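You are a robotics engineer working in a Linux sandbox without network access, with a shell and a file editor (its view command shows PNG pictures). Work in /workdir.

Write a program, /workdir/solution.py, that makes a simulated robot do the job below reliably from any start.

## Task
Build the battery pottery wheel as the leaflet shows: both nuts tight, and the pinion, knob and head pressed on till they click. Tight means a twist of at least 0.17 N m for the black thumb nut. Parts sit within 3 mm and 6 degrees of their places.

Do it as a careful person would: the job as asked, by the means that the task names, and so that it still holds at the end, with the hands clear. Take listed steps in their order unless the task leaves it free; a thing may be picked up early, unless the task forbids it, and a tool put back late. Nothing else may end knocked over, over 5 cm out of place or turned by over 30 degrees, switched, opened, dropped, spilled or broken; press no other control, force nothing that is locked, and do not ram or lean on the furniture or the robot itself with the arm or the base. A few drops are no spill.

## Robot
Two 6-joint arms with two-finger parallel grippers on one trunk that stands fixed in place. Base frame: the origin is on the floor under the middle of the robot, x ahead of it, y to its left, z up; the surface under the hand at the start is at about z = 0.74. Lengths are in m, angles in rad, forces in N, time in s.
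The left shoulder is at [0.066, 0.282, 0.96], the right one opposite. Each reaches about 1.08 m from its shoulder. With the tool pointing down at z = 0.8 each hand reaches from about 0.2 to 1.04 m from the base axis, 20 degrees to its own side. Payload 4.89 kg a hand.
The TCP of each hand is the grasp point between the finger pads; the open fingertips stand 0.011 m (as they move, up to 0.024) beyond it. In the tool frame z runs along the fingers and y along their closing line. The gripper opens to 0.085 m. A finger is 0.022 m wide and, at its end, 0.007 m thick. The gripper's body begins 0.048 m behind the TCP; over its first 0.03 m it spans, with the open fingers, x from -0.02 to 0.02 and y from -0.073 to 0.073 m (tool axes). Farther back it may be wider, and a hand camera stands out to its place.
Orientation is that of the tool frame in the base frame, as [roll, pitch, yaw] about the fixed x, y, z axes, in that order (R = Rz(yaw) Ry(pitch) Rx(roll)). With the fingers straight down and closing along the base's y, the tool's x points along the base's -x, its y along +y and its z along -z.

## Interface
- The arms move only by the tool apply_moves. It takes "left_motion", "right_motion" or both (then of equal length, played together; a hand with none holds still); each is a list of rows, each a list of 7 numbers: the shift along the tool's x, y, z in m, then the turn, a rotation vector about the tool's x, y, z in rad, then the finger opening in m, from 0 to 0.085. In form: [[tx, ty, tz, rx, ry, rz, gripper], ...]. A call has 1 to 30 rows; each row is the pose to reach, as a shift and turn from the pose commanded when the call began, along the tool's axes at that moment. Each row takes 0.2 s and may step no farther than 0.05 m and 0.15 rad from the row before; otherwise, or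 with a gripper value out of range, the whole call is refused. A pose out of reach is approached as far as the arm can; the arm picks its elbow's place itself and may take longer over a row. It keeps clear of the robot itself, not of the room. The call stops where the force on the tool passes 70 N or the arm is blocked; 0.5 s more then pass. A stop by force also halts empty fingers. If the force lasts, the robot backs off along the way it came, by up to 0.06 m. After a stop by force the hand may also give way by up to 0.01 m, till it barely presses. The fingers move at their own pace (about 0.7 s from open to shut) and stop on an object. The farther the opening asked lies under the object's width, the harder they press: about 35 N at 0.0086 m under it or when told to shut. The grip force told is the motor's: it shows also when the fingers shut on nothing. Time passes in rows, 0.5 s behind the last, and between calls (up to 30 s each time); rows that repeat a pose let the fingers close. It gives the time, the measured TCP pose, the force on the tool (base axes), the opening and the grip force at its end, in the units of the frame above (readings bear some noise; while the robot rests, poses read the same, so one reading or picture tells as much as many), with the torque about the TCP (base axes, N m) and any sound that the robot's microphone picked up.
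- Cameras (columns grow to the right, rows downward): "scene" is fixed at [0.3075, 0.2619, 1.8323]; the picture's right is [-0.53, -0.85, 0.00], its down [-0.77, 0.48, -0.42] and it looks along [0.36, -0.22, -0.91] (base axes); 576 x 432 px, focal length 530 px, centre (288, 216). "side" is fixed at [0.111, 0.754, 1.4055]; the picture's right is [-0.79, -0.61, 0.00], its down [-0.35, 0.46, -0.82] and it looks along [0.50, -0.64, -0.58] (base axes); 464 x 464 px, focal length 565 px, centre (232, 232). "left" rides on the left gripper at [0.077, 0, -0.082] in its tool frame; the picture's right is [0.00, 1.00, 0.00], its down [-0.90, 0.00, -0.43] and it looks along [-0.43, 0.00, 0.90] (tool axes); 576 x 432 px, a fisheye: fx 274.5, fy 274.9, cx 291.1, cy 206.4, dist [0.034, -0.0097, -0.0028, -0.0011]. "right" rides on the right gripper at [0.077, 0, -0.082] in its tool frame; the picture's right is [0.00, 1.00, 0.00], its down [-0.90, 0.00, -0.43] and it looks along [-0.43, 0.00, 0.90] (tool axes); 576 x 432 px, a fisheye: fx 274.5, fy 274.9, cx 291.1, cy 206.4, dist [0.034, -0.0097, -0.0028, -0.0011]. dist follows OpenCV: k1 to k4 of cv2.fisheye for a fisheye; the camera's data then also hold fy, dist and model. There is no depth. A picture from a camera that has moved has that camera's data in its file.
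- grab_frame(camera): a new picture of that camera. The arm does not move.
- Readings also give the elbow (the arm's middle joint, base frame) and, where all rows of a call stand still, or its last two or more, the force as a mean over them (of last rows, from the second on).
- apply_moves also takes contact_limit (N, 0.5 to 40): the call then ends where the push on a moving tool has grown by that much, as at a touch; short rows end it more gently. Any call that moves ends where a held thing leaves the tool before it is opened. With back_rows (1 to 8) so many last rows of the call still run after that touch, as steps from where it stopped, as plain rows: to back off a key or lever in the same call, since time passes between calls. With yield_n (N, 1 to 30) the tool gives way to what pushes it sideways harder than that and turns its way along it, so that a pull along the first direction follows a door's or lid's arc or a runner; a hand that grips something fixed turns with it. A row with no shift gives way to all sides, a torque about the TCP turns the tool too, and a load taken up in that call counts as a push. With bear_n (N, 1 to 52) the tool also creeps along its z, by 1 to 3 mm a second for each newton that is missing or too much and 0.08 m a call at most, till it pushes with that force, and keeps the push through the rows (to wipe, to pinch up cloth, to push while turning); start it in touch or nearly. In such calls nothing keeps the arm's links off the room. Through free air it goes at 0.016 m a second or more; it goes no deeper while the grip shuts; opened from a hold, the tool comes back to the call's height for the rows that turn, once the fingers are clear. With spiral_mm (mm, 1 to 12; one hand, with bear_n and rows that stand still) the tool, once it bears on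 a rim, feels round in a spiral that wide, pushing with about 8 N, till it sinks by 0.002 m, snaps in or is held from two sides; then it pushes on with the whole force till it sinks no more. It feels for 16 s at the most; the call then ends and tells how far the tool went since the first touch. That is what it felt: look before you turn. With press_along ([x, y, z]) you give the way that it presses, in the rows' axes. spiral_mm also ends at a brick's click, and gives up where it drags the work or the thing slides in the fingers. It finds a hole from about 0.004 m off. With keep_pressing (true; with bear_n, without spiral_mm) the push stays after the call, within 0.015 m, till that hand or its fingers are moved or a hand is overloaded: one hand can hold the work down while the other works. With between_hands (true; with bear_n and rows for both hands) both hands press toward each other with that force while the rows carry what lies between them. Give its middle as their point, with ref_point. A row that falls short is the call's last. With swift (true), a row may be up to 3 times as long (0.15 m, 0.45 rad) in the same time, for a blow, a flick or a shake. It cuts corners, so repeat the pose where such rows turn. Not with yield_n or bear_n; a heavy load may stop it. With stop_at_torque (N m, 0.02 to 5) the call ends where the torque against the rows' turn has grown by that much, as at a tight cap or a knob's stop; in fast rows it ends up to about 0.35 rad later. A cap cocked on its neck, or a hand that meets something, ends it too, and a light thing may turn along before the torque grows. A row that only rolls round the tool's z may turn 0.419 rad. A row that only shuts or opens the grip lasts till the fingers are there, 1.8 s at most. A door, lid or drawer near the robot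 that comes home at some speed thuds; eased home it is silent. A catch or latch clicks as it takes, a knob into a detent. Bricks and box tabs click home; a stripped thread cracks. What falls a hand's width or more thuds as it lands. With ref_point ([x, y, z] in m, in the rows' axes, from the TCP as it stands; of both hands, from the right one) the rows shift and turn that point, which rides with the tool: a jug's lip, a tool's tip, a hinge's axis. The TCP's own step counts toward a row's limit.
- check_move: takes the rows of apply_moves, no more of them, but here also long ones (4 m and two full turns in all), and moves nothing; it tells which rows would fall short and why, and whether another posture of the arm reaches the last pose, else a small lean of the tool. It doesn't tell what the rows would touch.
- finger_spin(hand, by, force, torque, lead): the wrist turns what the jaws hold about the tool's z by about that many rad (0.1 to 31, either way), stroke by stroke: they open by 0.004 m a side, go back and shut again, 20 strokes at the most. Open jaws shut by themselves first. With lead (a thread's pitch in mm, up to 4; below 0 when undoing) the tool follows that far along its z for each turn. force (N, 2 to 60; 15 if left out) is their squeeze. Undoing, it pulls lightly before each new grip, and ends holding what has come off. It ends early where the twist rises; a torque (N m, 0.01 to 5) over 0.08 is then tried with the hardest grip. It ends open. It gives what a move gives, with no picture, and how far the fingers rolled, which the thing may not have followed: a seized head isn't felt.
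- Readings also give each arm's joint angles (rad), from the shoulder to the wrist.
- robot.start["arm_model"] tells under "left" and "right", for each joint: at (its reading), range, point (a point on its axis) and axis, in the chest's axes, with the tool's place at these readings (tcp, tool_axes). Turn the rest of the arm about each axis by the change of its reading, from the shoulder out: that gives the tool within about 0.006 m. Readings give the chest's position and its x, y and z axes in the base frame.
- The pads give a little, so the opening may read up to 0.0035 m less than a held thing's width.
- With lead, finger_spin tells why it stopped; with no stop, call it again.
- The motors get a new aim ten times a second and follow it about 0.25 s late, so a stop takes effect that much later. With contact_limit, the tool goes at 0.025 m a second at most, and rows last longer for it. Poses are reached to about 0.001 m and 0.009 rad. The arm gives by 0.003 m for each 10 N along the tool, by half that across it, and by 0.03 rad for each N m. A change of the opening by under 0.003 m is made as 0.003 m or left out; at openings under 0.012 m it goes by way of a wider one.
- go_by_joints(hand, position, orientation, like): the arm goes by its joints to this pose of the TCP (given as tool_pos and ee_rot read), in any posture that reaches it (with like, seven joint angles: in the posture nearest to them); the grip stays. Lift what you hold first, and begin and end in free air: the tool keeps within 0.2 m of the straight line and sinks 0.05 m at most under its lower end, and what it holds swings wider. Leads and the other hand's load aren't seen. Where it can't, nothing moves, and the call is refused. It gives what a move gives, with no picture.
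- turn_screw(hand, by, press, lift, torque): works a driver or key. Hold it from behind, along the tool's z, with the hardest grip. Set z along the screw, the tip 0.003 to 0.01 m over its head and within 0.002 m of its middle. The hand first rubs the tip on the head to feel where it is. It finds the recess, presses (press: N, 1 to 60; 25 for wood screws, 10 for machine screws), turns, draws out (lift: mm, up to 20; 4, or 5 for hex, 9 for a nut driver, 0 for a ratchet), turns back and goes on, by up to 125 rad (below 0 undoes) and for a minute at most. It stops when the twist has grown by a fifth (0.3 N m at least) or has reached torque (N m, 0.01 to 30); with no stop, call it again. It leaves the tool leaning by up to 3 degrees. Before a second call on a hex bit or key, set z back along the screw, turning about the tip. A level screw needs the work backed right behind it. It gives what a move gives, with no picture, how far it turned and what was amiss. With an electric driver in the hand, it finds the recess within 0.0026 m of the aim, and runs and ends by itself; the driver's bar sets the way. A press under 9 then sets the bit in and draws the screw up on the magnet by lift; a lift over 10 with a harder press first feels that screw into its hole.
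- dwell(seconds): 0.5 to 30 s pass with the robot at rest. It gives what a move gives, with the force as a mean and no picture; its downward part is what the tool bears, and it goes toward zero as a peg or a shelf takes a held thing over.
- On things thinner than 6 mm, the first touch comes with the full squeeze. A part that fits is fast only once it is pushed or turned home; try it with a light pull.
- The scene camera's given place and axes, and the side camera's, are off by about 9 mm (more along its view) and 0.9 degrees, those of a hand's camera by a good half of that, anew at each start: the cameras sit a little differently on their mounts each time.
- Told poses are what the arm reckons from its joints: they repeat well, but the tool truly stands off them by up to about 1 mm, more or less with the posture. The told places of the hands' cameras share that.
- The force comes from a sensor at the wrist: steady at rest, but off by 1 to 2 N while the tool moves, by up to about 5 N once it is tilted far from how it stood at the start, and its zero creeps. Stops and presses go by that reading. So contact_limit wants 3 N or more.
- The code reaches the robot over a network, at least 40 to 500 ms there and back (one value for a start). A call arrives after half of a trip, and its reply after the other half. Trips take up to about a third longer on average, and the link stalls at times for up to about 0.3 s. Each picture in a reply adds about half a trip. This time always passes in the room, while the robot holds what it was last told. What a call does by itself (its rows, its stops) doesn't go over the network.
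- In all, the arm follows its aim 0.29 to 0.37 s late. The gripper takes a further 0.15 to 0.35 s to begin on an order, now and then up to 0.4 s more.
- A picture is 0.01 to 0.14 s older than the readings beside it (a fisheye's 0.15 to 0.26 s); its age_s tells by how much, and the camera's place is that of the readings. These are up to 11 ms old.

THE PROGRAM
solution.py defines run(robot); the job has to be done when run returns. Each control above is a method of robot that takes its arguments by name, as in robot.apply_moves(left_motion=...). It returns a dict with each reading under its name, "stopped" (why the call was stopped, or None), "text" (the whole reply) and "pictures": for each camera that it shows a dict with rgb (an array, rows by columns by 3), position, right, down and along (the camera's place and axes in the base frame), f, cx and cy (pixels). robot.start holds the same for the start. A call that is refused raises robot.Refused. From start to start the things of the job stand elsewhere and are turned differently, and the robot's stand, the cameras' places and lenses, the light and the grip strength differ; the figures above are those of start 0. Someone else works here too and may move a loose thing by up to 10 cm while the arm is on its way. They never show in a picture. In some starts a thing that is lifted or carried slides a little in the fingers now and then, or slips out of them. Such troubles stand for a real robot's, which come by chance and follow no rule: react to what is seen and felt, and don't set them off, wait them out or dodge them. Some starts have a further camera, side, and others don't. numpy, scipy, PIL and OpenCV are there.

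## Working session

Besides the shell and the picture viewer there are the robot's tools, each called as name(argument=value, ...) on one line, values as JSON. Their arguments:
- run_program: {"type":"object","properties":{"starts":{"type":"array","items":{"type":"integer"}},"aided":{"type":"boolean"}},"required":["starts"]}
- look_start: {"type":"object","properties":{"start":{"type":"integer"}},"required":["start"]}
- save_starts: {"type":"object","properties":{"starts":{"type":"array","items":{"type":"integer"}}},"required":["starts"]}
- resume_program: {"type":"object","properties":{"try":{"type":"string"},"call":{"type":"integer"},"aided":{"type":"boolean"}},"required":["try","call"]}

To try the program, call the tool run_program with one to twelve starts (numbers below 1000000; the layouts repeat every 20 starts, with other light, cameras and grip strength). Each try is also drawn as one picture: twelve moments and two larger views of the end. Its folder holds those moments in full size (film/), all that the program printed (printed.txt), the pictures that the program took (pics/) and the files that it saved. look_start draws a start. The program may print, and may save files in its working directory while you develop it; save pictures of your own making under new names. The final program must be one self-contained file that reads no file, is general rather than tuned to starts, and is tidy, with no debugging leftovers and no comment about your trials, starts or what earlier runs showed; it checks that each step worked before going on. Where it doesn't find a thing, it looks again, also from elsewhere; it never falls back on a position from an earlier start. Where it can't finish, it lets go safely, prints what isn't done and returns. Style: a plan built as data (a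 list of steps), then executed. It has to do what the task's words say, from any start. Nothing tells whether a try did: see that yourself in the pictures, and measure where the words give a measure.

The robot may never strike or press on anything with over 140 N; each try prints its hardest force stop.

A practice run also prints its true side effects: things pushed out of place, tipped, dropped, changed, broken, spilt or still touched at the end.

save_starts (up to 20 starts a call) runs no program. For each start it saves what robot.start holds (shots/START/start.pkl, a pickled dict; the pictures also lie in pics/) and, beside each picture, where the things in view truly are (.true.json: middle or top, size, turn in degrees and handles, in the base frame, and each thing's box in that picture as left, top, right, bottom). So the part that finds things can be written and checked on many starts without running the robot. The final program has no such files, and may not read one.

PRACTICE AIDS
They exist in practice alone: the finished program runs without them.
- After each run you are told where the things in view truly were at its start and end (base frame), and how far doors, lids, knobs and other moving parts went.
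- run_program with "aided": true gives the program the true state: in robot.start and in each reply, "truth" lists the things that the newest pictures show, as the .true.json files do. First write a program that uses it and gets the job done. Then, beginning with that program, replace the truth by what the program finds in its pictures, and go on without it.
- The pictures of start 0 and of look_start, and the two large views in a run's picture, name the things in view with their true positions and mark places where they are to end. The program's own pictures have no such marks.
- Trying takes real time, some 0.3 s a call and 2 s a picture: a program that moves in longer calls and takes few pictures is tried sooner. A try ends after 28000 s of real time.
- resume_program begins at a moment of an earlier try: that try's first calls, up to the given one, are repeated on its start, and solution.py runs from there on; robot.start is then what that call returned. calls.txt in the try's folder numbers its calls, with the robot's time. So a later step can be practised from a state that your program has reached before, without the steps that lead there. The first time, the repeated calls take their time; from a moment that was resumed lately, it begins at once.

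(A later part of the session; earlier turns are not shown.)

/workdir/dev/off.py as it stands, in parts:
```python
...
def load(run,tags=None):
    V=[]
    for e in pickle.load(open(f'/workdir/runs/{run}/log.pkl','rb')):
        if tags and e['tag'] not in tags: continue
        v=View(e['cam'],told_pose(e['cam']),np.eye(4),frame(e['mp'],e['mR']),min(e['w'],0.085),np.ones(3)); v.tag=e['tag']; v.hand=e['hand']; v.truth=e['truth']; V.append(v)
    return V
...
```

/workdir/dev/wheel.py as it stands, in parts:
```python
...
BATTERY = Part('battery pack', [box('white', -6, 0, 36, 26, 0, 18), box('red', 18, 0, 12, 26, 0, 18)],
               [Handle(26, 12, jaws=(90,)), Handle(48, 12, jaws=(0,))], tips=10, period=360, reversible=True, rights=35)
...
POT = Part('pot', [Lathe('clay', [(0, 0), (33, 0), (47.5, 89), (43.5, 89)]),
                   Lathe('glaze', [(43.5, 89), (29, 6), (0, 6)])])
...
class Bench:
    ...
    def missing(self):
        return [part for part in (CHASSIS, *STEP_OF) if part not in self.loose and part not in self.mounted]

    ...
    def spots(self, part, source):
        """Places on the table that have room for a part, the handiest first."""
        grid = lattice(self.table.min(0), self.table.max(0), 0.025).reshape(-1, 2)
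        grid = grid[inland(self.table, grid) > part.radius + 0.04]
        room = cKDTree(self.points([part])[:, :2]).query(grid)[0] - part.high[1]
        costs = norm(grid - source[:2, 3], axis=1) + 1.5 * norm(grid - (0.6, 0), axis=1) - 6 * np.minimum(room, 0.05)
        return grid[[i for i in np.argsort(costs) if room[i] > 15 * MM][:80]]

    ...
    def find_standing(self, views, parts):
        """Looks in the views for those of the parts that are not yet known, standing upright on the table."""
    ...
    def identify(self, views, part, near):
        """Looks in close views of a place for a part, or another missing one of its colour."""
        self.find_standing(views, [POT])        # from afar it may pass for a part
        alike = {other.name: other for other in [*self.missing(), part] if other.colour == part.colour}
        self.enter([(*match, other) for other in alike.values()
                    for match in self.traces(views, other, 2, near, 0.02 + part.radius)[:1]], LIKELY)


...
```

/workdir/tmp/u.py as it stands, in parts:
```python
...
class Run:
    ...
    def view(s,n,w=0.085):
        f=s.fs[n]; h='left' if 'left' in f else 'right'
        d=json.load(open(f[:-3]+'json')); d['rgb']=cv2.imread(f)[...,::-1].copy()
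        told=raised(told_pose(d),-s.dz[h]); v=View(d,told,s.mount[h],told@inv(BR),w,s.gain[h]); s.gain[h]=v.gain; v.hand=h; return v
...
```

View /workdir/tmp/a.png

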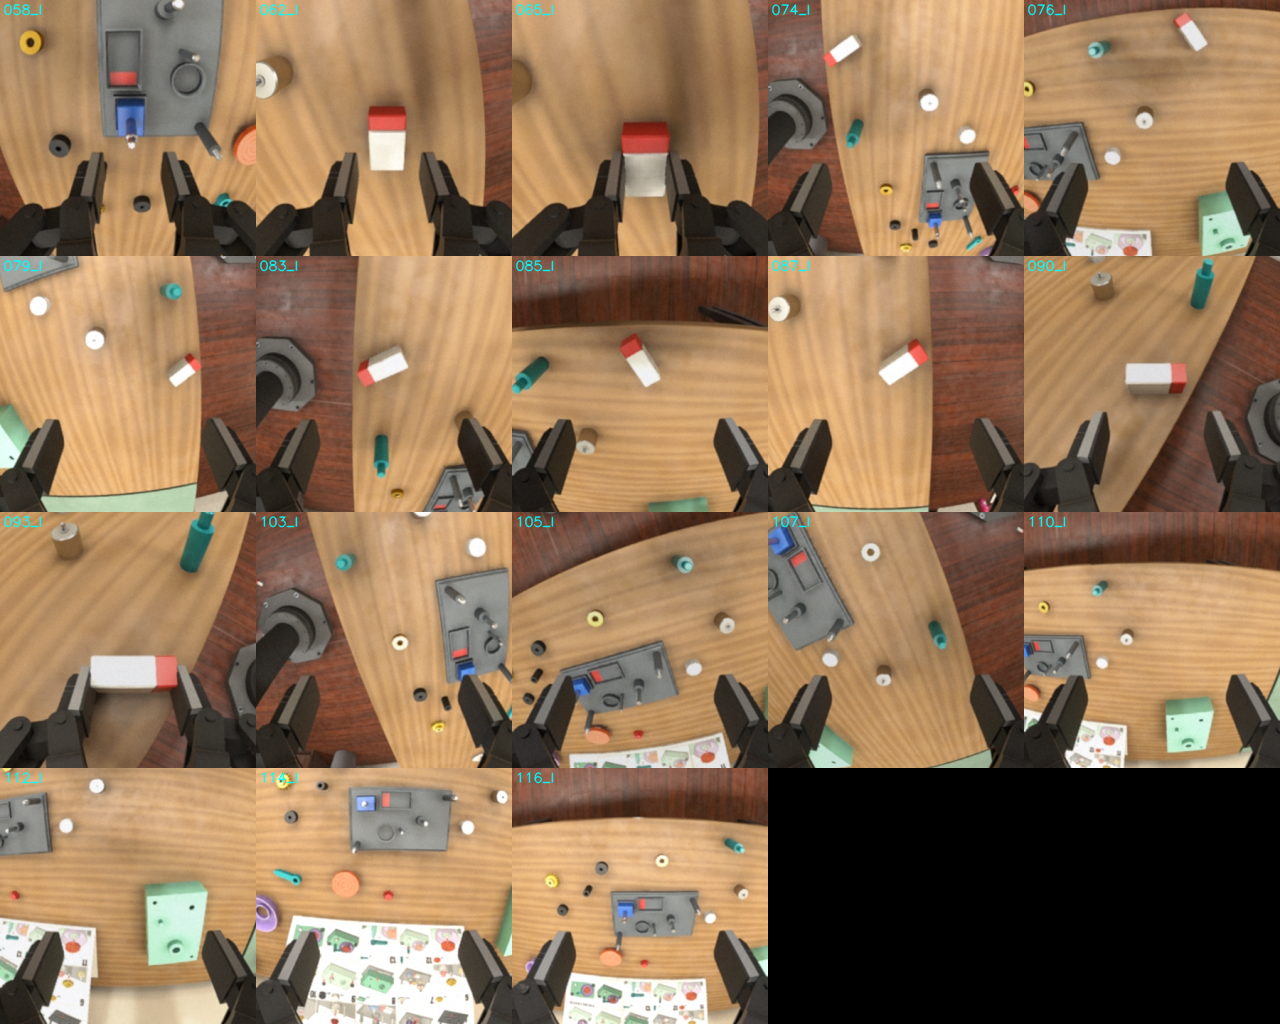

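```bash
cd /workdir; ls runs/037_start101/film; ls dev/src; grep -n "^def \|^class \|    def " solution.py | cut -c1-140
```

```text
00_0s.png
01_24s.png
02_38s.png
03_66s.png
04_115s.png
05_139s.png
06_156s.png
07_204s.png
08_254s.png
09_337s.png
10_384s.png
11_437s.png
10_geometry.py
20_parts.py
30_vision.py
40_finding.py
50_hand.py
60_planning.py
65_bench.py
70_builder.py
25:def rot(vector):
29:def turn_of(pose):
33:def frame(position=(0, 0, 0), axes=np.eye(3)):
39:def upright(x, y, z, yaw=0.0):
43:def nudge(step):
47:def raised(pose, height):
51:def backed(tool, distance):
55:def carry(pose, points):
59:def yaw_of(pose):
63:def lean_of(pose):
67:def standing(pose):
72:def apart(a, b):
77:def wrap(angle, period=2 * np.pi):
81:def unit(vectors):
85:def line(a, b, step):
89:def lattice(low, high, step):
96:class Lathe:
99:    def __init__(self, colour, profile, at=(0, 0)):
104:    def hit(self, eye, rays, up):
130:    def curves(self, eye, step):
146:class Gear(Lathe):
150:    def __init__(self, colour, teeth, root, tip):
157:    def hit(self, eye, rays, up):
166:    def curves(self, eye, step):
171:class Prism:
174:    def __init__(self, colour, corners, bottom, top, inset=0):
185:    def hit(self, eye, rays, up):
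192:    def curves(self, eye, step):
197:    def distance(self, points):
202:def rod(colour, steps, bottom=0, bore=0, at=(0, 0)):
211:def box(colour, x, y, length, width, bottom, top, inset=0):
216:def pocket(colour, x, y, length, width, bottom, top, wall=2.1):
222:def cast(scene, eye, rays):
239:def surface(solids, step):
253:def outline(solids, eye, step):
286:class Handle:
295:class Part:
305:    def __post_init__(self):
318:    def keyed(self):
322:    def overturned(self, pose):
326:def socket(radius):
392:class Step:
403:    def seat(self):
407:    def rise(self):
412:    def leans(self):
416:    def slack(self):
450:def tip_reach(opening):
456:def gripper(opening):
466:def sample(image, pixels):
474:def told_pose(picture):
479:class View:
482:    def __init__(self, picture, told, mount, tool, opening, usual_gain):
495:    def eye(self):
498:    def exposure(self, usual):
511:    def on_table(self, rays):
514:    def pixels(self, local):
520:    def project(self, points):
523:    def rays(self, pixels):
530:    def inside(self, pixels):
534:    def shows(self, points, others=()):
539:    def window(self, part, pose, margin):
544:    def colours(self, scene, which, level):
553:    def paint(self, scene, pixels):
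556:    def edges(self, model, others):
573:    def contrast(self, pixels, normals, steps):
579:    def nearest_edge(self, pixels, normals, steps, reach):
592:def fit(views, model, spread, others=(), reaches=(3, 2, 1.5, 1, 1), mount_spread=None):
602:    def pixels(view, points, state):
629:def freedom(part, pose, distance, angle=0.15):
636:def likeness(seen, expected):
644:def likeness_to(view, colours, seen):
651:def likeness_to_wood(view, seen):
657:def inland(corners, points):
663:class Backdrop:
666:    def __init__(self, view, known, table):
691:    def novelty(self, colours):
697:def candidates(backdrops, part, points, allowed, count):
714:class Trial:
717:    def __init__(self, backdrops, part, point, others):
734:    def gain(self, pose):
742:    def climb(self, pose, steps):
760:def colour_match(view, part, pose, others):
777:    def misfit(colours):
783:    def misfit_in(light):
794:def rate(views, part, pose, spread, others, **options):
805:def cloud_of(things):
809:def neighbours(known, part, pose):
814:def headroom(points, known):
821:def best_views(backdrops, part, point, count=3):
823:    def merit(backdrop):
831:def match_standing(backdrops, part, point, yaws, known):
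847:def settled(part, pose):
858:def match_fallen(backdrops, part, point, known):
864:    def borne(pose):
870:    def refined(pose):
896:def table_outline(views):
916:class Trouble(Exception):
920:class Lost(Trouble):
923:    def __init__(self, part, pose):
928:class Hopeless(Exception):
933:class Load:
941:def tool_axes(heading, lean=0.0):
946:def plumb(tool):
950:def clearance(boxes, pose, points):
957:def over_table(boxes, pose):
962:class Hand:
965:    def __init__(self, robot, name):
980:    def read(self, reply):
986:    def measured(self):
990:    def look(self):
1001:    def outward(self, point):
1004:    def posture(self, pose):
1014:    def span(self, pose):
1017:    def reaches(self, pose):
1027:    def nearest_reached(self, pose):
1034:    def room(self, pose, opening, points):
1040:    def free_room(self, pose, points):
1045:    def between(self, start, end, step=0.047):
1055:    def play(self, poses, **options):
1070:    def move(self, *poses, step=0.047, **options):
1078:    def go(self, *poses, **options):
1084:    def bear(self, poses, force, **options):
1088:    def withdraw(self, pose):
1094:    def check_hold(self):
1105:    def set_opening(self, opening):
1109:    def grip(self, width):
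1124:class Way:
1134:def cheapest(ways):
1138:def clear_of(part, pose, tool, width):
1144:def grip_cost(hand, tool, width, rise, points, play=FINGER_ROOM):
1159:def grips(part, pose, lean):
1168:def upright_way(hand, part, source, target, rise, lean, points):
1180:def side_way(hands, part, pose, points):
1191:def approaches(part, up):
1205:def holds(part, pose):
1220:def stance(part, hold, width, lying):
1240:def righting_holds(part, up):
1252:def way_to_table(hands, part, source, usable, spots, points, suits):
1287:class Bench:
1290:    def __init__(self):
1296:    def pose_of(self, part):
1299:    def things(self, without=()):
1303:    def missing(self):
1306:    def points(self, without=()):
1310:    def around(self, part, pose):
1313:    def backdrops(self, views):
1316:    def grid(self, low, high, step, headway=0.0):
1323:    def spots(self, part, source):
1331:    def seat(self, step, present=None):
1345:    def lined_up(self, step, pose, distance, lean):
1351:    def sight(self, views, part, distance, **options):
1356:    def sight_seated(self, views, step, seat):
1363:    def sight_wheel(self, views):
1372:    def check_wheel(self, views):
1376:    def forget_gone(self, views):
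1392:    def enter(self, matches, least):
1403:    def find_standing(self, views, parts):
1423:    def traces(self, views, part, count, near=None, reach=0.0):
1437:    def identify(self, views, part, near):
1456:class Builder:
1457:    def __init__(self, robot):
1466:    def travel(self, hand, target):
1474:        def way_at(height):
1481:        def underside(pose):
1497:    def look_from(self, hand, pose):
1507:    def sweep(self, hand, shift=0.0):
1513:    def inspect(self, point, distance):
1521:    def calibrate(self, hand, views):
1537:    def survey(self):
1558:    def hunt(self, views, near):
1569:    def track_down(self, views, near=None):
1575:    def search(self, step):
1596:    def take(self, part, way):
1616:    def release(self, hand):
1621:    def put_down(self, hand):
1632:    def follow_slide(self, hand, view):
1643:    def grip_wheel(self, way):
1655:    def leave_wheel(self, way):
1661:    def way_to_seat(self, step, source):
1666:    def line_up(self, hand, step, place):
1689:    def lower(self, hand, step, seat):
1691:        def height():
1694:        def press(force, **options):
1697:        def twist():
1719:    def straighten(self, step):
1730:    def level(self, step):
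1751:    def click(self, hand, part, seat):
1770:    def spin(self, hand, turn):
1777:    def tighten(self, hand, part, seat):
1790:    def unscrew(self, hand):
1801:    def finish(self, hand, step, seat):
1827:    def restand(self, step, on_stud):
1832:        def suits(pose):
1852:    def pull_wheel(self, seat):
1872:    def advance(self, step):
1903:    def free_hands(self):
1912:    def attempt(self, action, *arguments):
1929:    def carry_out(self, step):
1937:    def stand_back(self):
1949:def run(robot):
```

```bash
cd /workdir; sed -n 1036,1122p solution.py; sed -n 1188,1285p solution.py
```

```text
        joints = self.posture(pose)[0]
        nearest = min(norm(points[::3] - joint, axis=1).min(initial=joint[2] - TABLE) for joint in joints)
        return min(clearance(gripper(opening) + CAMERA_AND_WRIST, pose, points), nearest - JOINT_RADIUS)

    def free_room(self, pose, points):
        """The same for the hand as it is now, and for what it holds."""
        beside_load = clearance(self.load.part.bounds, pose @ self.load.held, points) if self.load else 1
        return min(self.room(pose, max(self.opening, self.width), points), beside_load)

    def between(self, start, end, step=0.047):
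        """Poses in rows' distance along the straight way from one pose to another, within the wrist's range."""
        (_, bearing0, twist0), (_, bearing1, twist1) = self.posture(start), self.posture(end)
        shift, swing = end[:3, 3] - start[:3, 3], bearing1 - twist1 - bearing0 + twist0
        swing += wrap(yaw_of(plumb(end)) - yaw_of(plumb(start)) - swing)
        rest = turn_of(inv(upright(0, 0, 0, swing) @ start) @ end)
        count = int(max(norm(shift) / step, (abs(swing) + norm(rest)) / 0.14)) + 1
        return [frame(start[:3, 3] + t * shift, rot([0, 0, t * swing]) @ start[:3, :3] @ rot(t * rest))
                for t in np.arange(1, count + 1) / count]

    def play(self, poses, **options):
        """Goes through the poses; returns why the motion was stopped, or None."""
        for first in range(0, len(poses), 22):
            start, batch = self.pose, poses[first:first + 22]
            rows = [[*map(float, (*step[:3, 3], *turn_of(step), self.opening))]
                    for step in inv(start) @ np.array(batch)]
            self.read(self.robot.apply_moves(**{f'{self.name}_motion': rows}, **options))
            error = inv(batch[-1]) @ self.measured
            short = norm(error[:3, 3]) > 6 * MM or norm(turn_of(error)) > 0.05
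            self.pose = self.measured if short or self.reply['stopped'] or 'bear_n' in options else batch[-1]
            self.check_hold()
            if self.reply['stopped'] or short and 'bear_n' not in options:
                return self.reply['stopped'] or 'the arm fell short'
        return None

    def move(self, *poses, step=0.047, **options):
        """Goes straight from pose to pose, with a halt at each corner."""
        rows, start = [], self.pose
        for pose in poses:
            rows += rows[-1:] + self.between(start, pose, step)
            start = pose
        return self.play(rows, **options)

    def go(self, *poses, **options):
        """Like move, through free air."""
        stopped = self.move(*poses, **options)
        if stopped:
            raise Trouble(f'the {self.name} hand did not get where it was sent: {stopped}')

    def bear(self, poses, force, **options):
        """Goes through the poses while it presses straight down."""
        return self.play(poses, bear_n=force, press_along=[*map(float, -self.pose[2, :3])], **options)

    def withdraw(self, pose):
        """Goes to a pose after pressing; the first move only takes the push off."""
        self.move(self.nearest_reached(pose))
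        self.pose = self.measured
        self.go(self.nearest_reached(pose))

    def check_hold(self):
        if not self.load:
            return
        part, change = self.load.part, abs(self.width - self.load.width)
        if self.width < min(self.load.width - 3 * MM, 3 * MM):
            pose, self.load = self.pose @ self.load.held, None
            raise Lost(part, pose)
        if change > 2.5 * MM:
            self.load.width, self.load.skewed = self.width, True
            raise Trouble(f'the {part.name} has turned in the fingers')

    def set_opening(self, opening):
        self.opening = float(np.clip(opening, 0, WIDE_OPEN))
        self.play([self.pose])

    def grip(self, width):
        """Shuts on a thing of this width and tells whether it is there. Wide jaws that miss it stop short."""
        self.set_opening(width - 9 * MM if width > 0.03 else 0)
        self.opening = 0
        return abs(self.width - width) < 3.5 * MM


# ---------------------------------------------------------------- choosing grips

FINGER_ROOM = 12 * MM       # by which the jaws stand wider than a part that they go round
HOVER = 20 * MM             # of the fingertips over a part that is looked at
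STEEP = np.cos(63 * DEG)    # the tool never points less steeply down than this


    return cheapest(ways)


def approaches(part, up):
    """(rank, width, point, tool axes) in the part's frame: across each handle and, last, from end to end."""
    for rank, handle in enumerate(part.handles):
        turns = (np.arctan2(up[1], up[0]) / DEG + np.arange(0, 360, 15) if handle.jaws is None
                 else np.add.outer(handle.jaws, (-90, 90)).ravel())
        for turn, lean in product(turns, range(-180, 180, 10)):
            axes = tool_axes(turn * DEG, lean * DEG)
            along = axes[:, 1] if handle.jaws is None else np.array([1, 0, 0])
            for x in {handle.x, -handle.x if handle.jaws is None else handle.x}:
                yield rank, handle.width * MM, (x * along + (0, 0, handle.height)) * MM, axes
    for turn, lean in product((0, np.pi), range(-180, 180, 15)):
        yield 3, part.height, part.middle, rot([np.pi / 2, 0, 0]) @ tool_axes(turn, lean * DEG)


def holds(part, pose):
    """(cost, width, tool pose in the part's frame) of the grips from above on a part that lies in any way."""
    up = pose[2, :3]
    for rank, width, point, axes in approaches(part, up):
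        askew, steepness = abs(up @ axes[:, 1]), -up @ axes[:, 2]
        if askew > 0.6 or steepness < STEEP:
            continue
        for depth, offset in product((8, 4, 1), (0, 4, -4, 8, -8)):
            hold = backed(frame(point + axes @ (offset, 0, depth) * MM, axes), tip_reach(width))
            if (over_table(gripper(width) + CAMERA_AND_WRIST, pose @ hold) > MM
                    and clearance(gripper(width + 3 * MM), hold, part.cloud) > MM
                    and clearance(gripper(width + FINGER_ROOM), hold, part.cloud) > 1.5 * MM):
                yield 2 * rank + 6 / depth + abs(offset) / 4 + 8 * askew + 4 * (1 - steepness), width, hold


def stance(part, hold, width, lying):
    """(cost, pose at the origin of the table) in which a held part is put down as nearly upright as the hold allows.

    What cannot be stood up in one go is laid down so that it stays; if need be, just as it is `lying`.
    """
    tilts = [(4 * tilt / part.rights, tilt) for tilt in np.linspace(0, part.rights, 5)]
    tilts += [(20 + rest / 6, rest) for rest in part.rests]
    options = [(cost, frame(axes=rot(hold[:3, 1] * sign * tilt * DEG)))
               for cost, tilt in tilts for sign in (1, -1) if abs(hold[2, 1]) < 0.5]
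    options.append((55, frame(axes=lying[:3, :3])))
    for cost, pose in options:
        steepness = -pose[2, :3] @ hold[:3, 2]
        if steepness > STEEP:
            pose[2, 3] = TABLE - carry(pose, part.cloud)[:, 2].min()
            if over_table(gripper(width) + CAMERA_AND_WRIST, pose @ hold) > 1.5 * MM:
                return cost + 4 * (1 - steepness), pose
    return np.inf, None


@lru_cache(20)
def righting_holds(part, up):
    """Some (width, hold) by which a part that lies with this direction up can be brought nearer to upright."""
    pose = frame(axes=rot(unit(np.cross(up, (1e-9, 0, 1))) * np.arccos(up[2])))
    pose[2, 3] = TABLE - carry(pose, part.cloud)[:, 2].min()
    found = {}
    for _, width, hold in holds(part, pose):
        stand = stance(part, hold, width, pose)[1]
        if stand is not None and lean_of(stand) < lean_of(pose) - 0.1:
            found.setdefault((width, *hold[:3, :3].round(2).ravel()), (width, hold))
    return list(found.values())


def way_to_table(hands, part, source, usable, spots, points, suits):
    """A way to put a part, by one of the usable holds, on the first spot that has room and where its pose `suits`."""
    near, lying = points[norm(points - source[:3, 3], axis=1) < 0.45], settled(part, source)
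    choices, failed = [], set()
    for cost, width, hold in usable:
        extra, stand = stance(part, hold, width, lying)
        for hand in hands if stand is not None else ():
            for play in FINGER_ROOM / np.array([1, 2, 3]):
                awkward = grip_cost(hand, source @ hold, width, 0.04, near, play)
                if awkward < np.inf:
                    way = Way(0, hand, width, source @ hold, play=play)
                    choices.append((cost + extra + awkward + 0.06 / play, way, hold, stand))
                if awkward < 8:
                    break
    for _, way, hold, stand in sorted(choices, key=lambda choice: choice[0]):
        kind = way.hand, *(stand @ hold)[2, :3].round(1)
        for x, y in spots if kind not in failed else ():
            targets = [upright(x, y, 0, yaw * DEG) @ stand for yaw in range(0, 360, 20)]
            places = [(grip_cost(way.hand, target @ hold, way.width, 0.04, points), target) for target in targets
                      if way.hand.reaches(target @ hold) and clearance(part.bounds, target, points) > 10 * MM]
            for way.cost, target in sorted(places, key=lambda place: place[0])[:3]:
                if way.cost < np.inf and suits(target):
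                    way.place = target @ hold
                    return way
        failed.add(kind)
    return Way()


# ---------------------------------------------------------------- what stands where

SURE = 0.13                 # least rating at which a part counts as seen
LIKELY = 0.045              # the same for one that is known to have gone astray
PILE = 0.13                 # no fallen part lies higher than this over the table
```

```bash
cd /workdir; sed -n 1456,1497p solution.py; sed -n 1556,1642p solution.py; sed -n 1825,1960p solution.py
```

```text
class Builder:
    def __init__(self, robot):
        self.robot = robot
        self.hands = [Hand(robot, name) for name in ('left', 'right')]
        self.bench = Bench()
        self.setbacks = 0       # in the present step
        self.slipped = []       # widths of the holds that have failed on the part that is being stood up

    # Moving about.

    def travel(self, hand, target):
        """Goes to a pose by the lowest way that is clear, with the other hand out of the way."""
        for other in self.hands:
            if other is not hand and target is not hand.rest and apart(other.pose, other.rest) > 0.02:
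                self.travel(other, other.rest)
        points, ends, opening = self.bench.points(), (hand.pose, target), max(hand.opening, hand.width)
        leaning = max(pose[2, 2] for pose in ends) > -np.cos(20 * DEG)

        def way_at(height):
            corners = [raised(pose, height - pose[2, 3]) for pose in ends]
            corners[1:1] = [plumb(corner) for corner in corners if leaning]
            corners = [hand.nearest_reached(corner) for corner in corners]
            legs = [hand.between(a, b, 0.015) for a, b in zip(corners, corners[1:])]
            return corners, sum(legs, corners[:1])

        def underside(pose):
            under_load = over_table(hand.load.part.bounds, pose @ hand.load.held) if hand.load else 1
            return min(over_table(gripper(opening) + CAMERA_AND_WRIST, pose), under_load)

        lowest, best = max(pose[2, 3] for pose in ends), (-np.inf, None)
        if leaning or apart(*ends) > 0.015:
            lowest += max(0, CARRY_HEIGHT - min(map(underside, way_at(lowest)[1])))
        for height in lowest + np.arange(0, 0.2, 0.02):
            corners, way = way_at(height)
            best = max(best, (min(hand.free_room(pose, points) for pose in way), corners), key=lambda choice: choice[0])
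            if best[0] > 15 * MM:
                break
        stops = [*best[1], target]
        hand.go(*[stop for stop, before in zip(stops, [hand.pose] + stops) if norm(stop - before) > 1e-6] or [target],
                step=0.028 if hand.load else 0.047)

    def look_from(self, hand, pose):
        self.attempt(self.track_down, views)

    def hunt(self, views, near):
        """Takes a close look at each trace of a missing part that the views show."""
        bench = self.bench
        bench.find_standing(views, [CHASSIS, POT])
        for part in bench.missing() if CHASSIS in bench.loose else ():
            for rating, pose in bench.traces(views, part, 3, near, 0.2)[:2] if part not in bench.loose else ():
                if rating > LIKELY / 3 and part not in bench.loose:
                    point = carry(pose, part.core)
                    bench.identify(self.inspect(point, 0.085 + part.radius), part, point[:2])
                    bench.enter([(rating, pose, part)], 2 * LIKELY)

    def track_down(self, views, near=None):
        """Looks for what is missing, and for what the views show to have left its place."""
        self.hunt(views, near)
        if self.bench.forget_gone(views):
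            self.hunt(views, near)

    def search(self, step):
        """Looks all over the table and on the wheel, from several places if need be, for what a step needs."""
        bench, part = self.bench, step.part
        for attempt in range(5):
            wanted = [thing for thing in (CHASSIS, part) if thing not in bench.loose]
            if not wanted:
                return
            if attempt == 4:
                raise Hopeless(f'the {wanted[0].name} was not found')
            if attempt == 1 and CHASSIS in bench.loose:
                middle = bench.loose[CHASSIS][:3, 3]
                views = self.inspect(middle, 0.17)
                self.track_down(views, middle[:2])
                if CHASSIS in bench.loose and part not in bench.loose:
                    if (pose := bench.sight_seated(views, step, bench.seat(step))) is not None:
                        bench.loose[part] = pose
            else:
                self.track_down([view for hand in self.hands for view in self.sweep(hand, 0.02 * attempt)])

    # Handling.

    def take(self, part, way):
        """Looks at a part from close by, grips it and measures how it sits in the fingers."""
        bench, hand, known = self.bench, way.hand, self.bench.loose[part]
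        hand.opening = way.width + way.play
        self.travel(hand, hand.nearest_reached(clear_of(part, known, way.pick, way.width)))
        view = hand.look()
        rating, pose = (bench.sight([view], part, 0.005, reaches=WIDE_REACHES) if standing(known)
                        else bench.sight([view], part, MM))
        if rating < (SURE if standing(known) else LIKELY) / 2 ** self.setbacks:
            raise Lost(part, bench.loose.pop(part))
        turns = part.keyed or not standing(known)
        grip = (pose @ inv(known) if turns else frame((pose - known)[:3, 3])) @ way.pick
        del bench.loose[part]
        hand.move(backed(clear_of(part, pose, grip, way.width), -HOVER / 2), grip, contact_limit=6)
        if norm((hand.measured - grip)[:3, 3]) > 2.5 * MM or not hand.grip(way.width):
            raise Lost(part, pose)
        view = hand.look()
        pose = fit([view], [(part.solids, pose)], freedom(part, pose, MM, 0.03), bench.around(part, pose))[0]
        hand.load = Load(part, inv(hand.pose) @ pose, hand.width, grip if standing(known) else way.place)

    def release(self, hand):
        load, hand.load = hand.load, None
        hand.set_opening(load.width + FINGER_ROOM)
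        hand.withdraw(clear_of(load.part, hand.measured @ load.held, hand.measured, load.width))

    def put_down(self, hand):
        """Puts the held part on the table."""
        load = hand.load
        self.travel(hand, hand.nearest_reached(raised(load.place, 25 * MM)))
        hand.move(raised(load.place, 15 * MM), raised(load.place, -10 * MM), contact_limit=5)
        pose = hand.measured @ load.held
        self.release(hand)
        if lean_of(pose) > 12 * DEG or load.skewed:
            raise Lost(load.part, pose)
        self.bench.loose[load.part] = upright(*pose[:2, 3], TABLE, yaw_of(pose))

    def follow_slide(self, hand, view):
        """Measures whether the held part has slid down in the fingers, and allows for that."""
        part, pose = hand.load.part, hand.pose @ hand.load.held
        others = self.bench.around(part, pose)
        colour_match(view, part, pose, others)
        fits = [fit([view], [(part.solids, raised(pose, -slide * MM))], [0, 0, 0.003, 0, 0, 0], others)
                for slide in (0, 3, 6)]
        found, support = max(fits, key=lambda result: result[1])
        if found[2, 3] < pose[2, 3] - 1.5 * MM and support > 0.12:
            hand.load.held = inv(hand.pose) @ found

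            bench.mounted[part] = inv(bench.loose[CHASSIS]) @ pose

    def restand(self, step, on_stud):
        """Stands a part up at a place from which a hand can take it to its seat."""
        bench, part = self.bench, step.part
        source, points = bench.loose[part], bench.points([part])

        def suits(pose):
            if lean_of(pose) < part.rights * DEG + 0.01:
                return self.way_to_seat(step, upright(*pose[:2, 3], TABLE, yaw_of(pose))).cost < np.inf
            return any(grip_cost(hand, pose @ hold, width, 0.04, points) < np.inf
                       for width, hold in righting_holds(part, tuple(pose[2, :3].round(3))) for hand in self.hands)

        choices = ([(0, part.handles[0].width * MM, hold) for hold in grips(part, np.eye(4), 0)] if on_stud
                   else [(cost + 30 * self.slipped.count(width), width, hold)
                         for cost, width, hold in holds(part, source)])
        way = way_to_table(self.hands, part, source, choices, bench.spots(part, source), points, suits)
        if way.cost == np.inf:
            raise Hopeless(f'no hand can take the {part.name} to its place')
        self.slipped.append(way.width)
        self.take(part, way)
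        way.hand.load.place = way.place
        if on_stud:
            self.unscrew(way.hand)
        self.put_down(way.hand)
        self.slipped = []

    def pull_wheel(self, seat):
        """Draws the wheel a little nearer, by the cover's boss or by a pillar."""
        bench, chassis = self.bench, self.bench.loose[CHASSIS]
        handles = ([(COVER, bench.pose_of(COVER))] if COVER in bench.mounted else
                   [(PILLAR, chassis @ frame((x * MM, y * MM, 0))) for x, y in STUDS])
        others, points = bench.points([CHASSIS, *bench.mounted]), bench.points([COVER] * (COVER in bench.mounted))
        hand = min(self.hands, key=lambda hand: norm(hand.shoulder - seat[:3, 3]))
        for turn in (0, 25, -25, 50, -50):
            shift = frame(rot([0, 0, hand.outward(seat[:3, 3]) + turn * DEG]) @ (-0.03, 0, 0))
            way = cheapest(upright_way(hand, part, pose, pose, 0, lean, points)
                           for part, pose in handles for lean in LEANS)
            if way.cost < np.inf and clearance(CHASSIS.bounds, shift @ chassis, others) > 4 * MM:
                grip = self.grip_wheel(way)
                hand.move(shift @ grip, contact_limit=15)
                bench.loose[CHASSIS] = frame((*(hand.measured - grip)[:2, 3], 0)) @ bench.loose[CHASSIS]
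                self.leave_wheel(way)
                bench.check_wheel([hand.look()])
                return
        raise Hopeless('the wheel stands out of reach')

    def advance(self, step):
        """Does whatever comes next toward a step."""
        bench, part = self.bench, step.part
        self.search(step)
        source = bench.loose[part]
        seat = bench.seat(step, source)
        height = source[2, 3] - seat[2, 3]
        entered = bench.lined_up(step, source, 4 * MM, 20 * DEG) and -4 * MM < height < step.rise
        if entered:
            bench.loose[part] = raised(seat, height)
        there = self.way_to_seat(step, seat)
        drops_in = entered and step.finish == 'set'
        if drops_in and height < step.slack and bench.lined_up(step, source, 2.5 * MM, MOST_ASKEW):
            del bench.loose[part]
            bench.mounted[part] = inv(bench.loose[CHASSIS]) @ seat
        elif there.cost == np.inf:
            self.pull_wheel(seat)
        elif entered and step.finish == 'click' or drops_in and self.setbacks % 2:
            there.pick = raised(there.place, height)
            self.take(part, there)
            self.finish(there.hand, step, seat)
        elif not standing(source) or (way := self.way_to_seat(step, source)).cost == np.inf:
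            self.restand(step, entered and step.finish == 'tighten')
        else:
            if part is COVER:       # once it is held, it hides the wheel
                bench.check_wheel([self.look_from(way.hand, raised(way.place, step.rise))])
            self.take(part, way)
            self.finish(way.hand, step, self.line_up(way.hand, step, way.place))

    # Troubles.

    def free_hands(self):
        """Puts down what the hands hold and draws them back from the work."""
        for hand in self.hands:
            if hand.load:
                self.put_down(hand)
            elif hand.opening == 0 or hand.pose[2, 3] < TABLE + 0.15:
                hand.set_opening(max(hand.opening, hand.width + FINGER_ROOM))
                hand.withdraw(backed(hand.measured, 0.05))

    def attempt(self, action, *arguments):
        """Tries an action. After a trouble, frees the hands and looks for what went astray."""
        troubles = []
        while len(troubles) < 4:
            try:
                if not troubles:
                    action(*arguments)
                    return True
                self.free_hands()
                for lost in [trouble for trouble in troubles if isinstance(trouble, Lost)][-1:]:
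                    self.bench.last_seen[lost.part], near = lost.pose, lost.pose[:2, 3]
                    self.track_down(self.inspect(np.array([*near, TABLE]), 0.2), near)
                return False
            except Trouble as trouble:
                troubles.append(trouble)
        raise Hopeless(str(troubles[-1]))

    def carry_out(self, step):
        self.setbacks, self.slipped = 0, []
        for _ in range(TRIES):
            self.setbacks += not self.attempt(self.advance, step)
            if step.part in self.bench.mounted:
                return
        raise Hopeless(f'the {step.part.name} could not be put in')

    def stand_back(self):
        for _ in range(3):
            try:
                self.free_hands()
                for hand in self.hands:
                    self.travel(hand, hand.rest)
                return
            except (Trouble, self.robot.Refused) as trouble:
                reason = trouble
        print(f'The hands could not be cleared: {reason}')


def run(robot):
    builder = Builder(robot)
    try:
        builder.survey()
        for step in PLAN:
            builder.carry_out(step)
    except Exception as reason:     # whatever it was, the hands must let go
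        left = [step.part.name for step in PLAN if step.part not in builder.bench.mounted]
        print(f'Stopped: {reason}. Not put in: {", ".join(left)}.')
    else:
        print('The pottery wheel is built.')
    builder.stand_back()
```

View /workdir/runs/037_start101/film/07_204s.png

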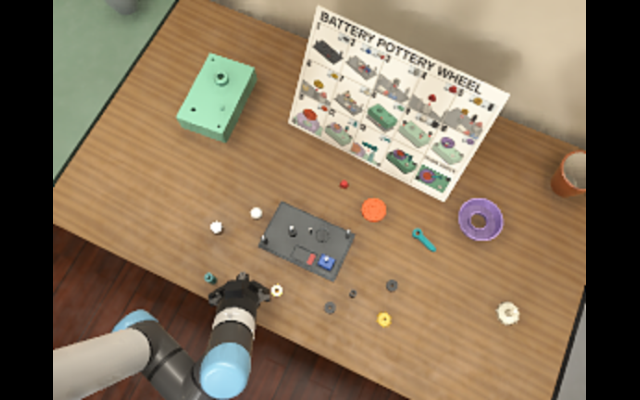

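```bash
cd /workdir; sed -n 1285,1332p solution.py; sed -n 655,662p solution.py; sed -n 894,913p solution.py; grep -n "BATTERY = " -A4 solution.py; for n in 090 093 103; do python -c "
import json,sys
d=json.load(open('runs/037_start101/pics/${n}_left.json')); print({k:d[k] for k in ('position','along','down')})"; done; cat tmp/u.py
```

```text
class Bench:
    """The table and the poses of all things whose place is known."""

    def __init__(self):
        self.table = None       # its outline
        self.loose = {}         # in the base frame; the chassis and the scenery are among them
        self.mounted = {}       # in the frame of the chassis
        self.last_seen = {}     # of the things that went astray

    def pose_of(self, part):
        return self.loose[CHASSIS] @ self.mounted[part] if part in self.mounted else self.loose[part]

    def things(self, without=()):
        parts = [*self.loose, *(self.mounted if CHASSIS in self.loose else ())]
        return [(part, self.pose_of(part)) for part in parts if part not in without]

    def missing(self):
        return [part for part in (CHASSIS, *STEP_OF) if part not in self.loose and part not in self.mounted]

    def points(self, without=()):
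        """Points on everything that a hand could run into."""
        return cloud_of(self.things(without))

    def around(self, part, pose):
        return neighbours(self.things(), part, pose)

    def backdrops(self, views):
        return [Backdrop(view, self.things(), self.table) for view in views]

    def grid(self, low, high, step, headway=0.0):
        """A lattice that fills a box, and which of its points are over the table and over what stands on it."""
        points = lattice(low, high, step)
        lowest = points[:, :, :1]
        heights = headroom(lowest.reshape(-1, 3), self.things()).reshape(lowest.shape[:3]) + points[..., 2] - low[2]
        return points, (inland(self.table, lowest) > 0) & (heights > headway)

    def spots(self, part, source):
        """Places on the table that have room for a part, the handiest first."""
        grid = lattice(self.table.min(0), self.table.max(0), 0.025).reshape(-1, 2)
        grid = grid[inland(self.table, grid) > part.radius + 0.04]
        room = cKDTree(self.points([part])[:, :2]).query(grid)[0] - part.high[1]
        costs = norm(grid - source[:2, 3], axis=1) + 1.5 * norm(grid - (0.6, 0), axis=1) - 6 * np.minimum(room, 0.05)
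        return grid[[i for i in np.argsort(costs) if room[i] > 15 * MM][:80]]

    def seat(self, step, present=None):
        """Where a step's part has to go, turned as little as may be from its present pose."""


def inland(corners, points):
    """How far inside a convex, counter-clockwise outline the points lie."""
    inward = unit(np.roll(corners, -1, 0) - corners) @ [[0, 1], [-1, 0]]
    return (points[..., :2] @ inward.T - (corners * inward).sum(1)).min(-1)




def table_outline(views):
    """The corners of the table's top, as far as the views show it."""
    cells = lattice((0.2, -0.8, TABLE), (1.3, 0.8, TABLE), 0.01)[:, :, 0]
    votes = 0
    for view in views:
        shown = view.shows(cells.reshape(-1, 3)).reshape(cells.shape[:2])
        votes = votes + shown * (likeness_to_wood(view, sample(view.rgb, view.project(cells))) - 0.45)
    wooden = cv2.morphologyEx((votes > 0).astype(np.uint8), cv2.MORPH_OPEN, np.ones((7, 7))) > 0
    return cv2.convexHull(cells[wooden][:, :2].astype(np.float32))[:, 0]
# ---------------------------------------------------------------- the hands

WIDE_OPEN = 0.085
SHORTEST_SPAN, LONGEST_SPAN = 0.25, 0.812       # from the shoulder to the first wrist joint
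WRIST_RANGE = 2.95
JOINT_RADIUS = 0.07
FOREARM_ROOM = 0.065        # from the first wrist joint to the open hand
CAMERA = box('black', 72, 0, 76, 70, -135, -70)
CAMERA_AND_WRIST = [CAMERA, box('black', 0, 0, 130, 130, -310, -160)]
345:BATTERY = Part('battery pack', [box('white', -6, 0, 36, 26, 0, 18), box('red', 18, 0, 12, 26, 0, 18)],
346-               [Handle(26, 12, jaws=(90,)), Handle(48, 12, jaws=(0,))], tips=10, period=360, reversible=True, rights=35)
347-MOTOR = Part('motor', [rod('tin', [(12.7, 26.3)]), rod('steel', [(2.1, 36)], 26.3)],
348-             [Handle(25.6, 17), Handle(25.6, 4), Handle(25.6, 23), Handle(4.2, 33)], tips=12, rights=30)
349-PINION = Part('pinion', [Gear('red', 10, 6.5, 11.7), rod('red', [(7.35, 16.1)], 8), socket(2.2)],
{'position': [0.526, 0.4785, 0.9114], 'along': [0.2147, -0.3559, -0.9095], 'down': [-0.4708, 0.7782, -0.4157]}
{'position': [0.5479, 0.442, 0.8765], 'along': [0.2192, -0.3516, -0.9102], 'down': [-0.4823, 0.7719, -0.4143]}
{'position': [0.624, 0.3087, 1.0227], 'along': [-0.1002, -0.4163, -0.9037], 'down': [-0.2118, -0.8786, 0.4283]}
import sys,json; sys.path.insert(0,'/workdir/dev')
from off import *
wheel.note=lambda *a,**k:None
BR=frame((0.077,0,-0.0817),np.c_[(0,1,0),(-0.9027,0,-0.4303),(-0.4303,0,0.9027)])
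class Run:
    def __init__(s,run):
        s.run=run
        fs=sorted((f for f in glob.glob(f'/workdir/runs/{run}/pics/*.png') if '/000_' not in f),key=lambda f:int(f.split('/')[-1].split('_')[0]))
        s.fs={int(f.split('/')[-1].split('_')[0]):f for f in fs}; s.mount={'left':np.eye(4),'right':np.eye(4)}; s.dz={'left':0,'right':0}
        s.gain={'left':np.ones(3),'right':np.ones(3)}
        s.bench=b=Bench(); allv=[]
        for h in ('left','right'):
            ns=[n for n,f in s.fs.items() if h in f][:7]; V=[s.view(n) for n in ns]
            b.table=table_outline(allv+V[:4]); b.loose.pop(CHASSIS,None); b.find_standing(V[:4],[CHASSIS])
            pose,sup=fit(V,[(CHASSIS.solids,b.loose[CHASSIS])],[0.01,0.01,MM,0,0,0.1],reaches=(10,8,6,4,3,2,1.5,1,1),mount_spread=[0.005,0.005,0.01]+[0.012]*3)
            s.mount[h]=inv(V[0].told)@V[0].pose; s.dz[h]=pose[2,3]-TABLE; b.loose[CHASSIS]=raised(pose,-s.dz[h]); allv+=V
        b.table=table_outline(allv)
    def view(s,n,w=0.085):
        f=s.fs[n]; h='left' if 'left' in f else 'right'
        d=json.load(open(f[:-3]+'json')); d['rgb']=cv2.imread(f)[...,::-1].copy()
        told=raised(told_pose(d),-s.dz[h]); v=View(d,told,s.mount[h],told@inv(BR),w,s.gain[h]); s.gain[h]=v.gain; v.hand=h; return v
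    def mount_upto(s,k):
        s.bench.mounted={st.part:st.seat for st in PLAN[:k]}
```

```bash
cd /workdir; cat > tmp/s101.py <<'E'
import sys; sys.path.insert(0,'/workdir/tmp')
from u import *
np.set_printoptions(precision=3,suppress=True)
R=Run('037_start101'); b=R.bench
print('table',b.table.round(3).tolist())
V=[R.view(n) for n in (4,6,8,11,23,25,28,30)]
b.find_standing(V,[p for p in b.missing()]+[POT])
print({p.name:b.loose[p][:3,3].round(3).tolist() for p in b.loose})
b.loose.pop(BATTERY,None)
b.identify([R.view(n) for n in (83,85,87)],BATTERY,np.array([0.55,0.4]))
print(b.loose.get(BATTERY))
print(b.spots(BATTERY,b.loose[BATTERY])[:10])
E
timeout 200 python tmp/s101.py
```

```text
table [[1.2300000190734863, 0.5099999904632568], [1.1200000047683716, 0.75], [0.5400000214576721, 0.75], [0.5299999713897705, 0.7400000095367432], [0.5299999713897705, -0.4399999976158142], [1.0499999523162842, -0.44999998807907104], [1.1100000143051147, -0.44999998807907104], [1.2300000190734863, 0.44999998807907104]]
{'chassis': [0.74, 0.151, 0.74], 'cover': [0.968, 0.498, 0.74], 'speed knob': [0.748, 0.282, 0.74], 'guide arm': [0.86, -0.069, 0.74], 'thumb nut': [0.626, 0.04, 0.74], 'speed control': [0.763, 0.336, 0.74], 'guide post': [0.571, 0.3, 0.74], 'slip pan': [0.946, -0.184, 0.74], 'spacer sleeve': [0.674, 0.007, 0.74], 'motor': [0.679, 0.344, 0.74], 'battery pack': [0.614, 0.419, 0.74], 'spindle gear': [0.781, -0.313, 0.74], 'pinion': [0.898, 0.13, 0.74]}
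[[-0.855  0.     0.519  0.558]
 [-0.519  0.    -0.855  0.424]
 [-0.    -1.     0.     0.753]
 [ 0.     0.     0.     1.   ]]
[[ 0.605  0.125]
 [ 0.605  0.15 ]
 [ 0.605  0.175]
 [ 0.605  0.2  ]
 [ 0.605 -0.025]
 [ 0.605  0.225]
 [ 0.605  0.1  ]
 [ 0.605 -0.05 ]
 [ 0.63  -0.05 ]
 [ 0.63   0.125]]
```

```bash
cd /workdir; python -c "
import cv2,numpy as np
a=[cv2.imread(f'runs/037_start101/pics/{n}_left.png') for n in ('093','103')]
cv2.imwrite('tmp/b.png',np.hstack(a))"
```

```text
(no output)
```

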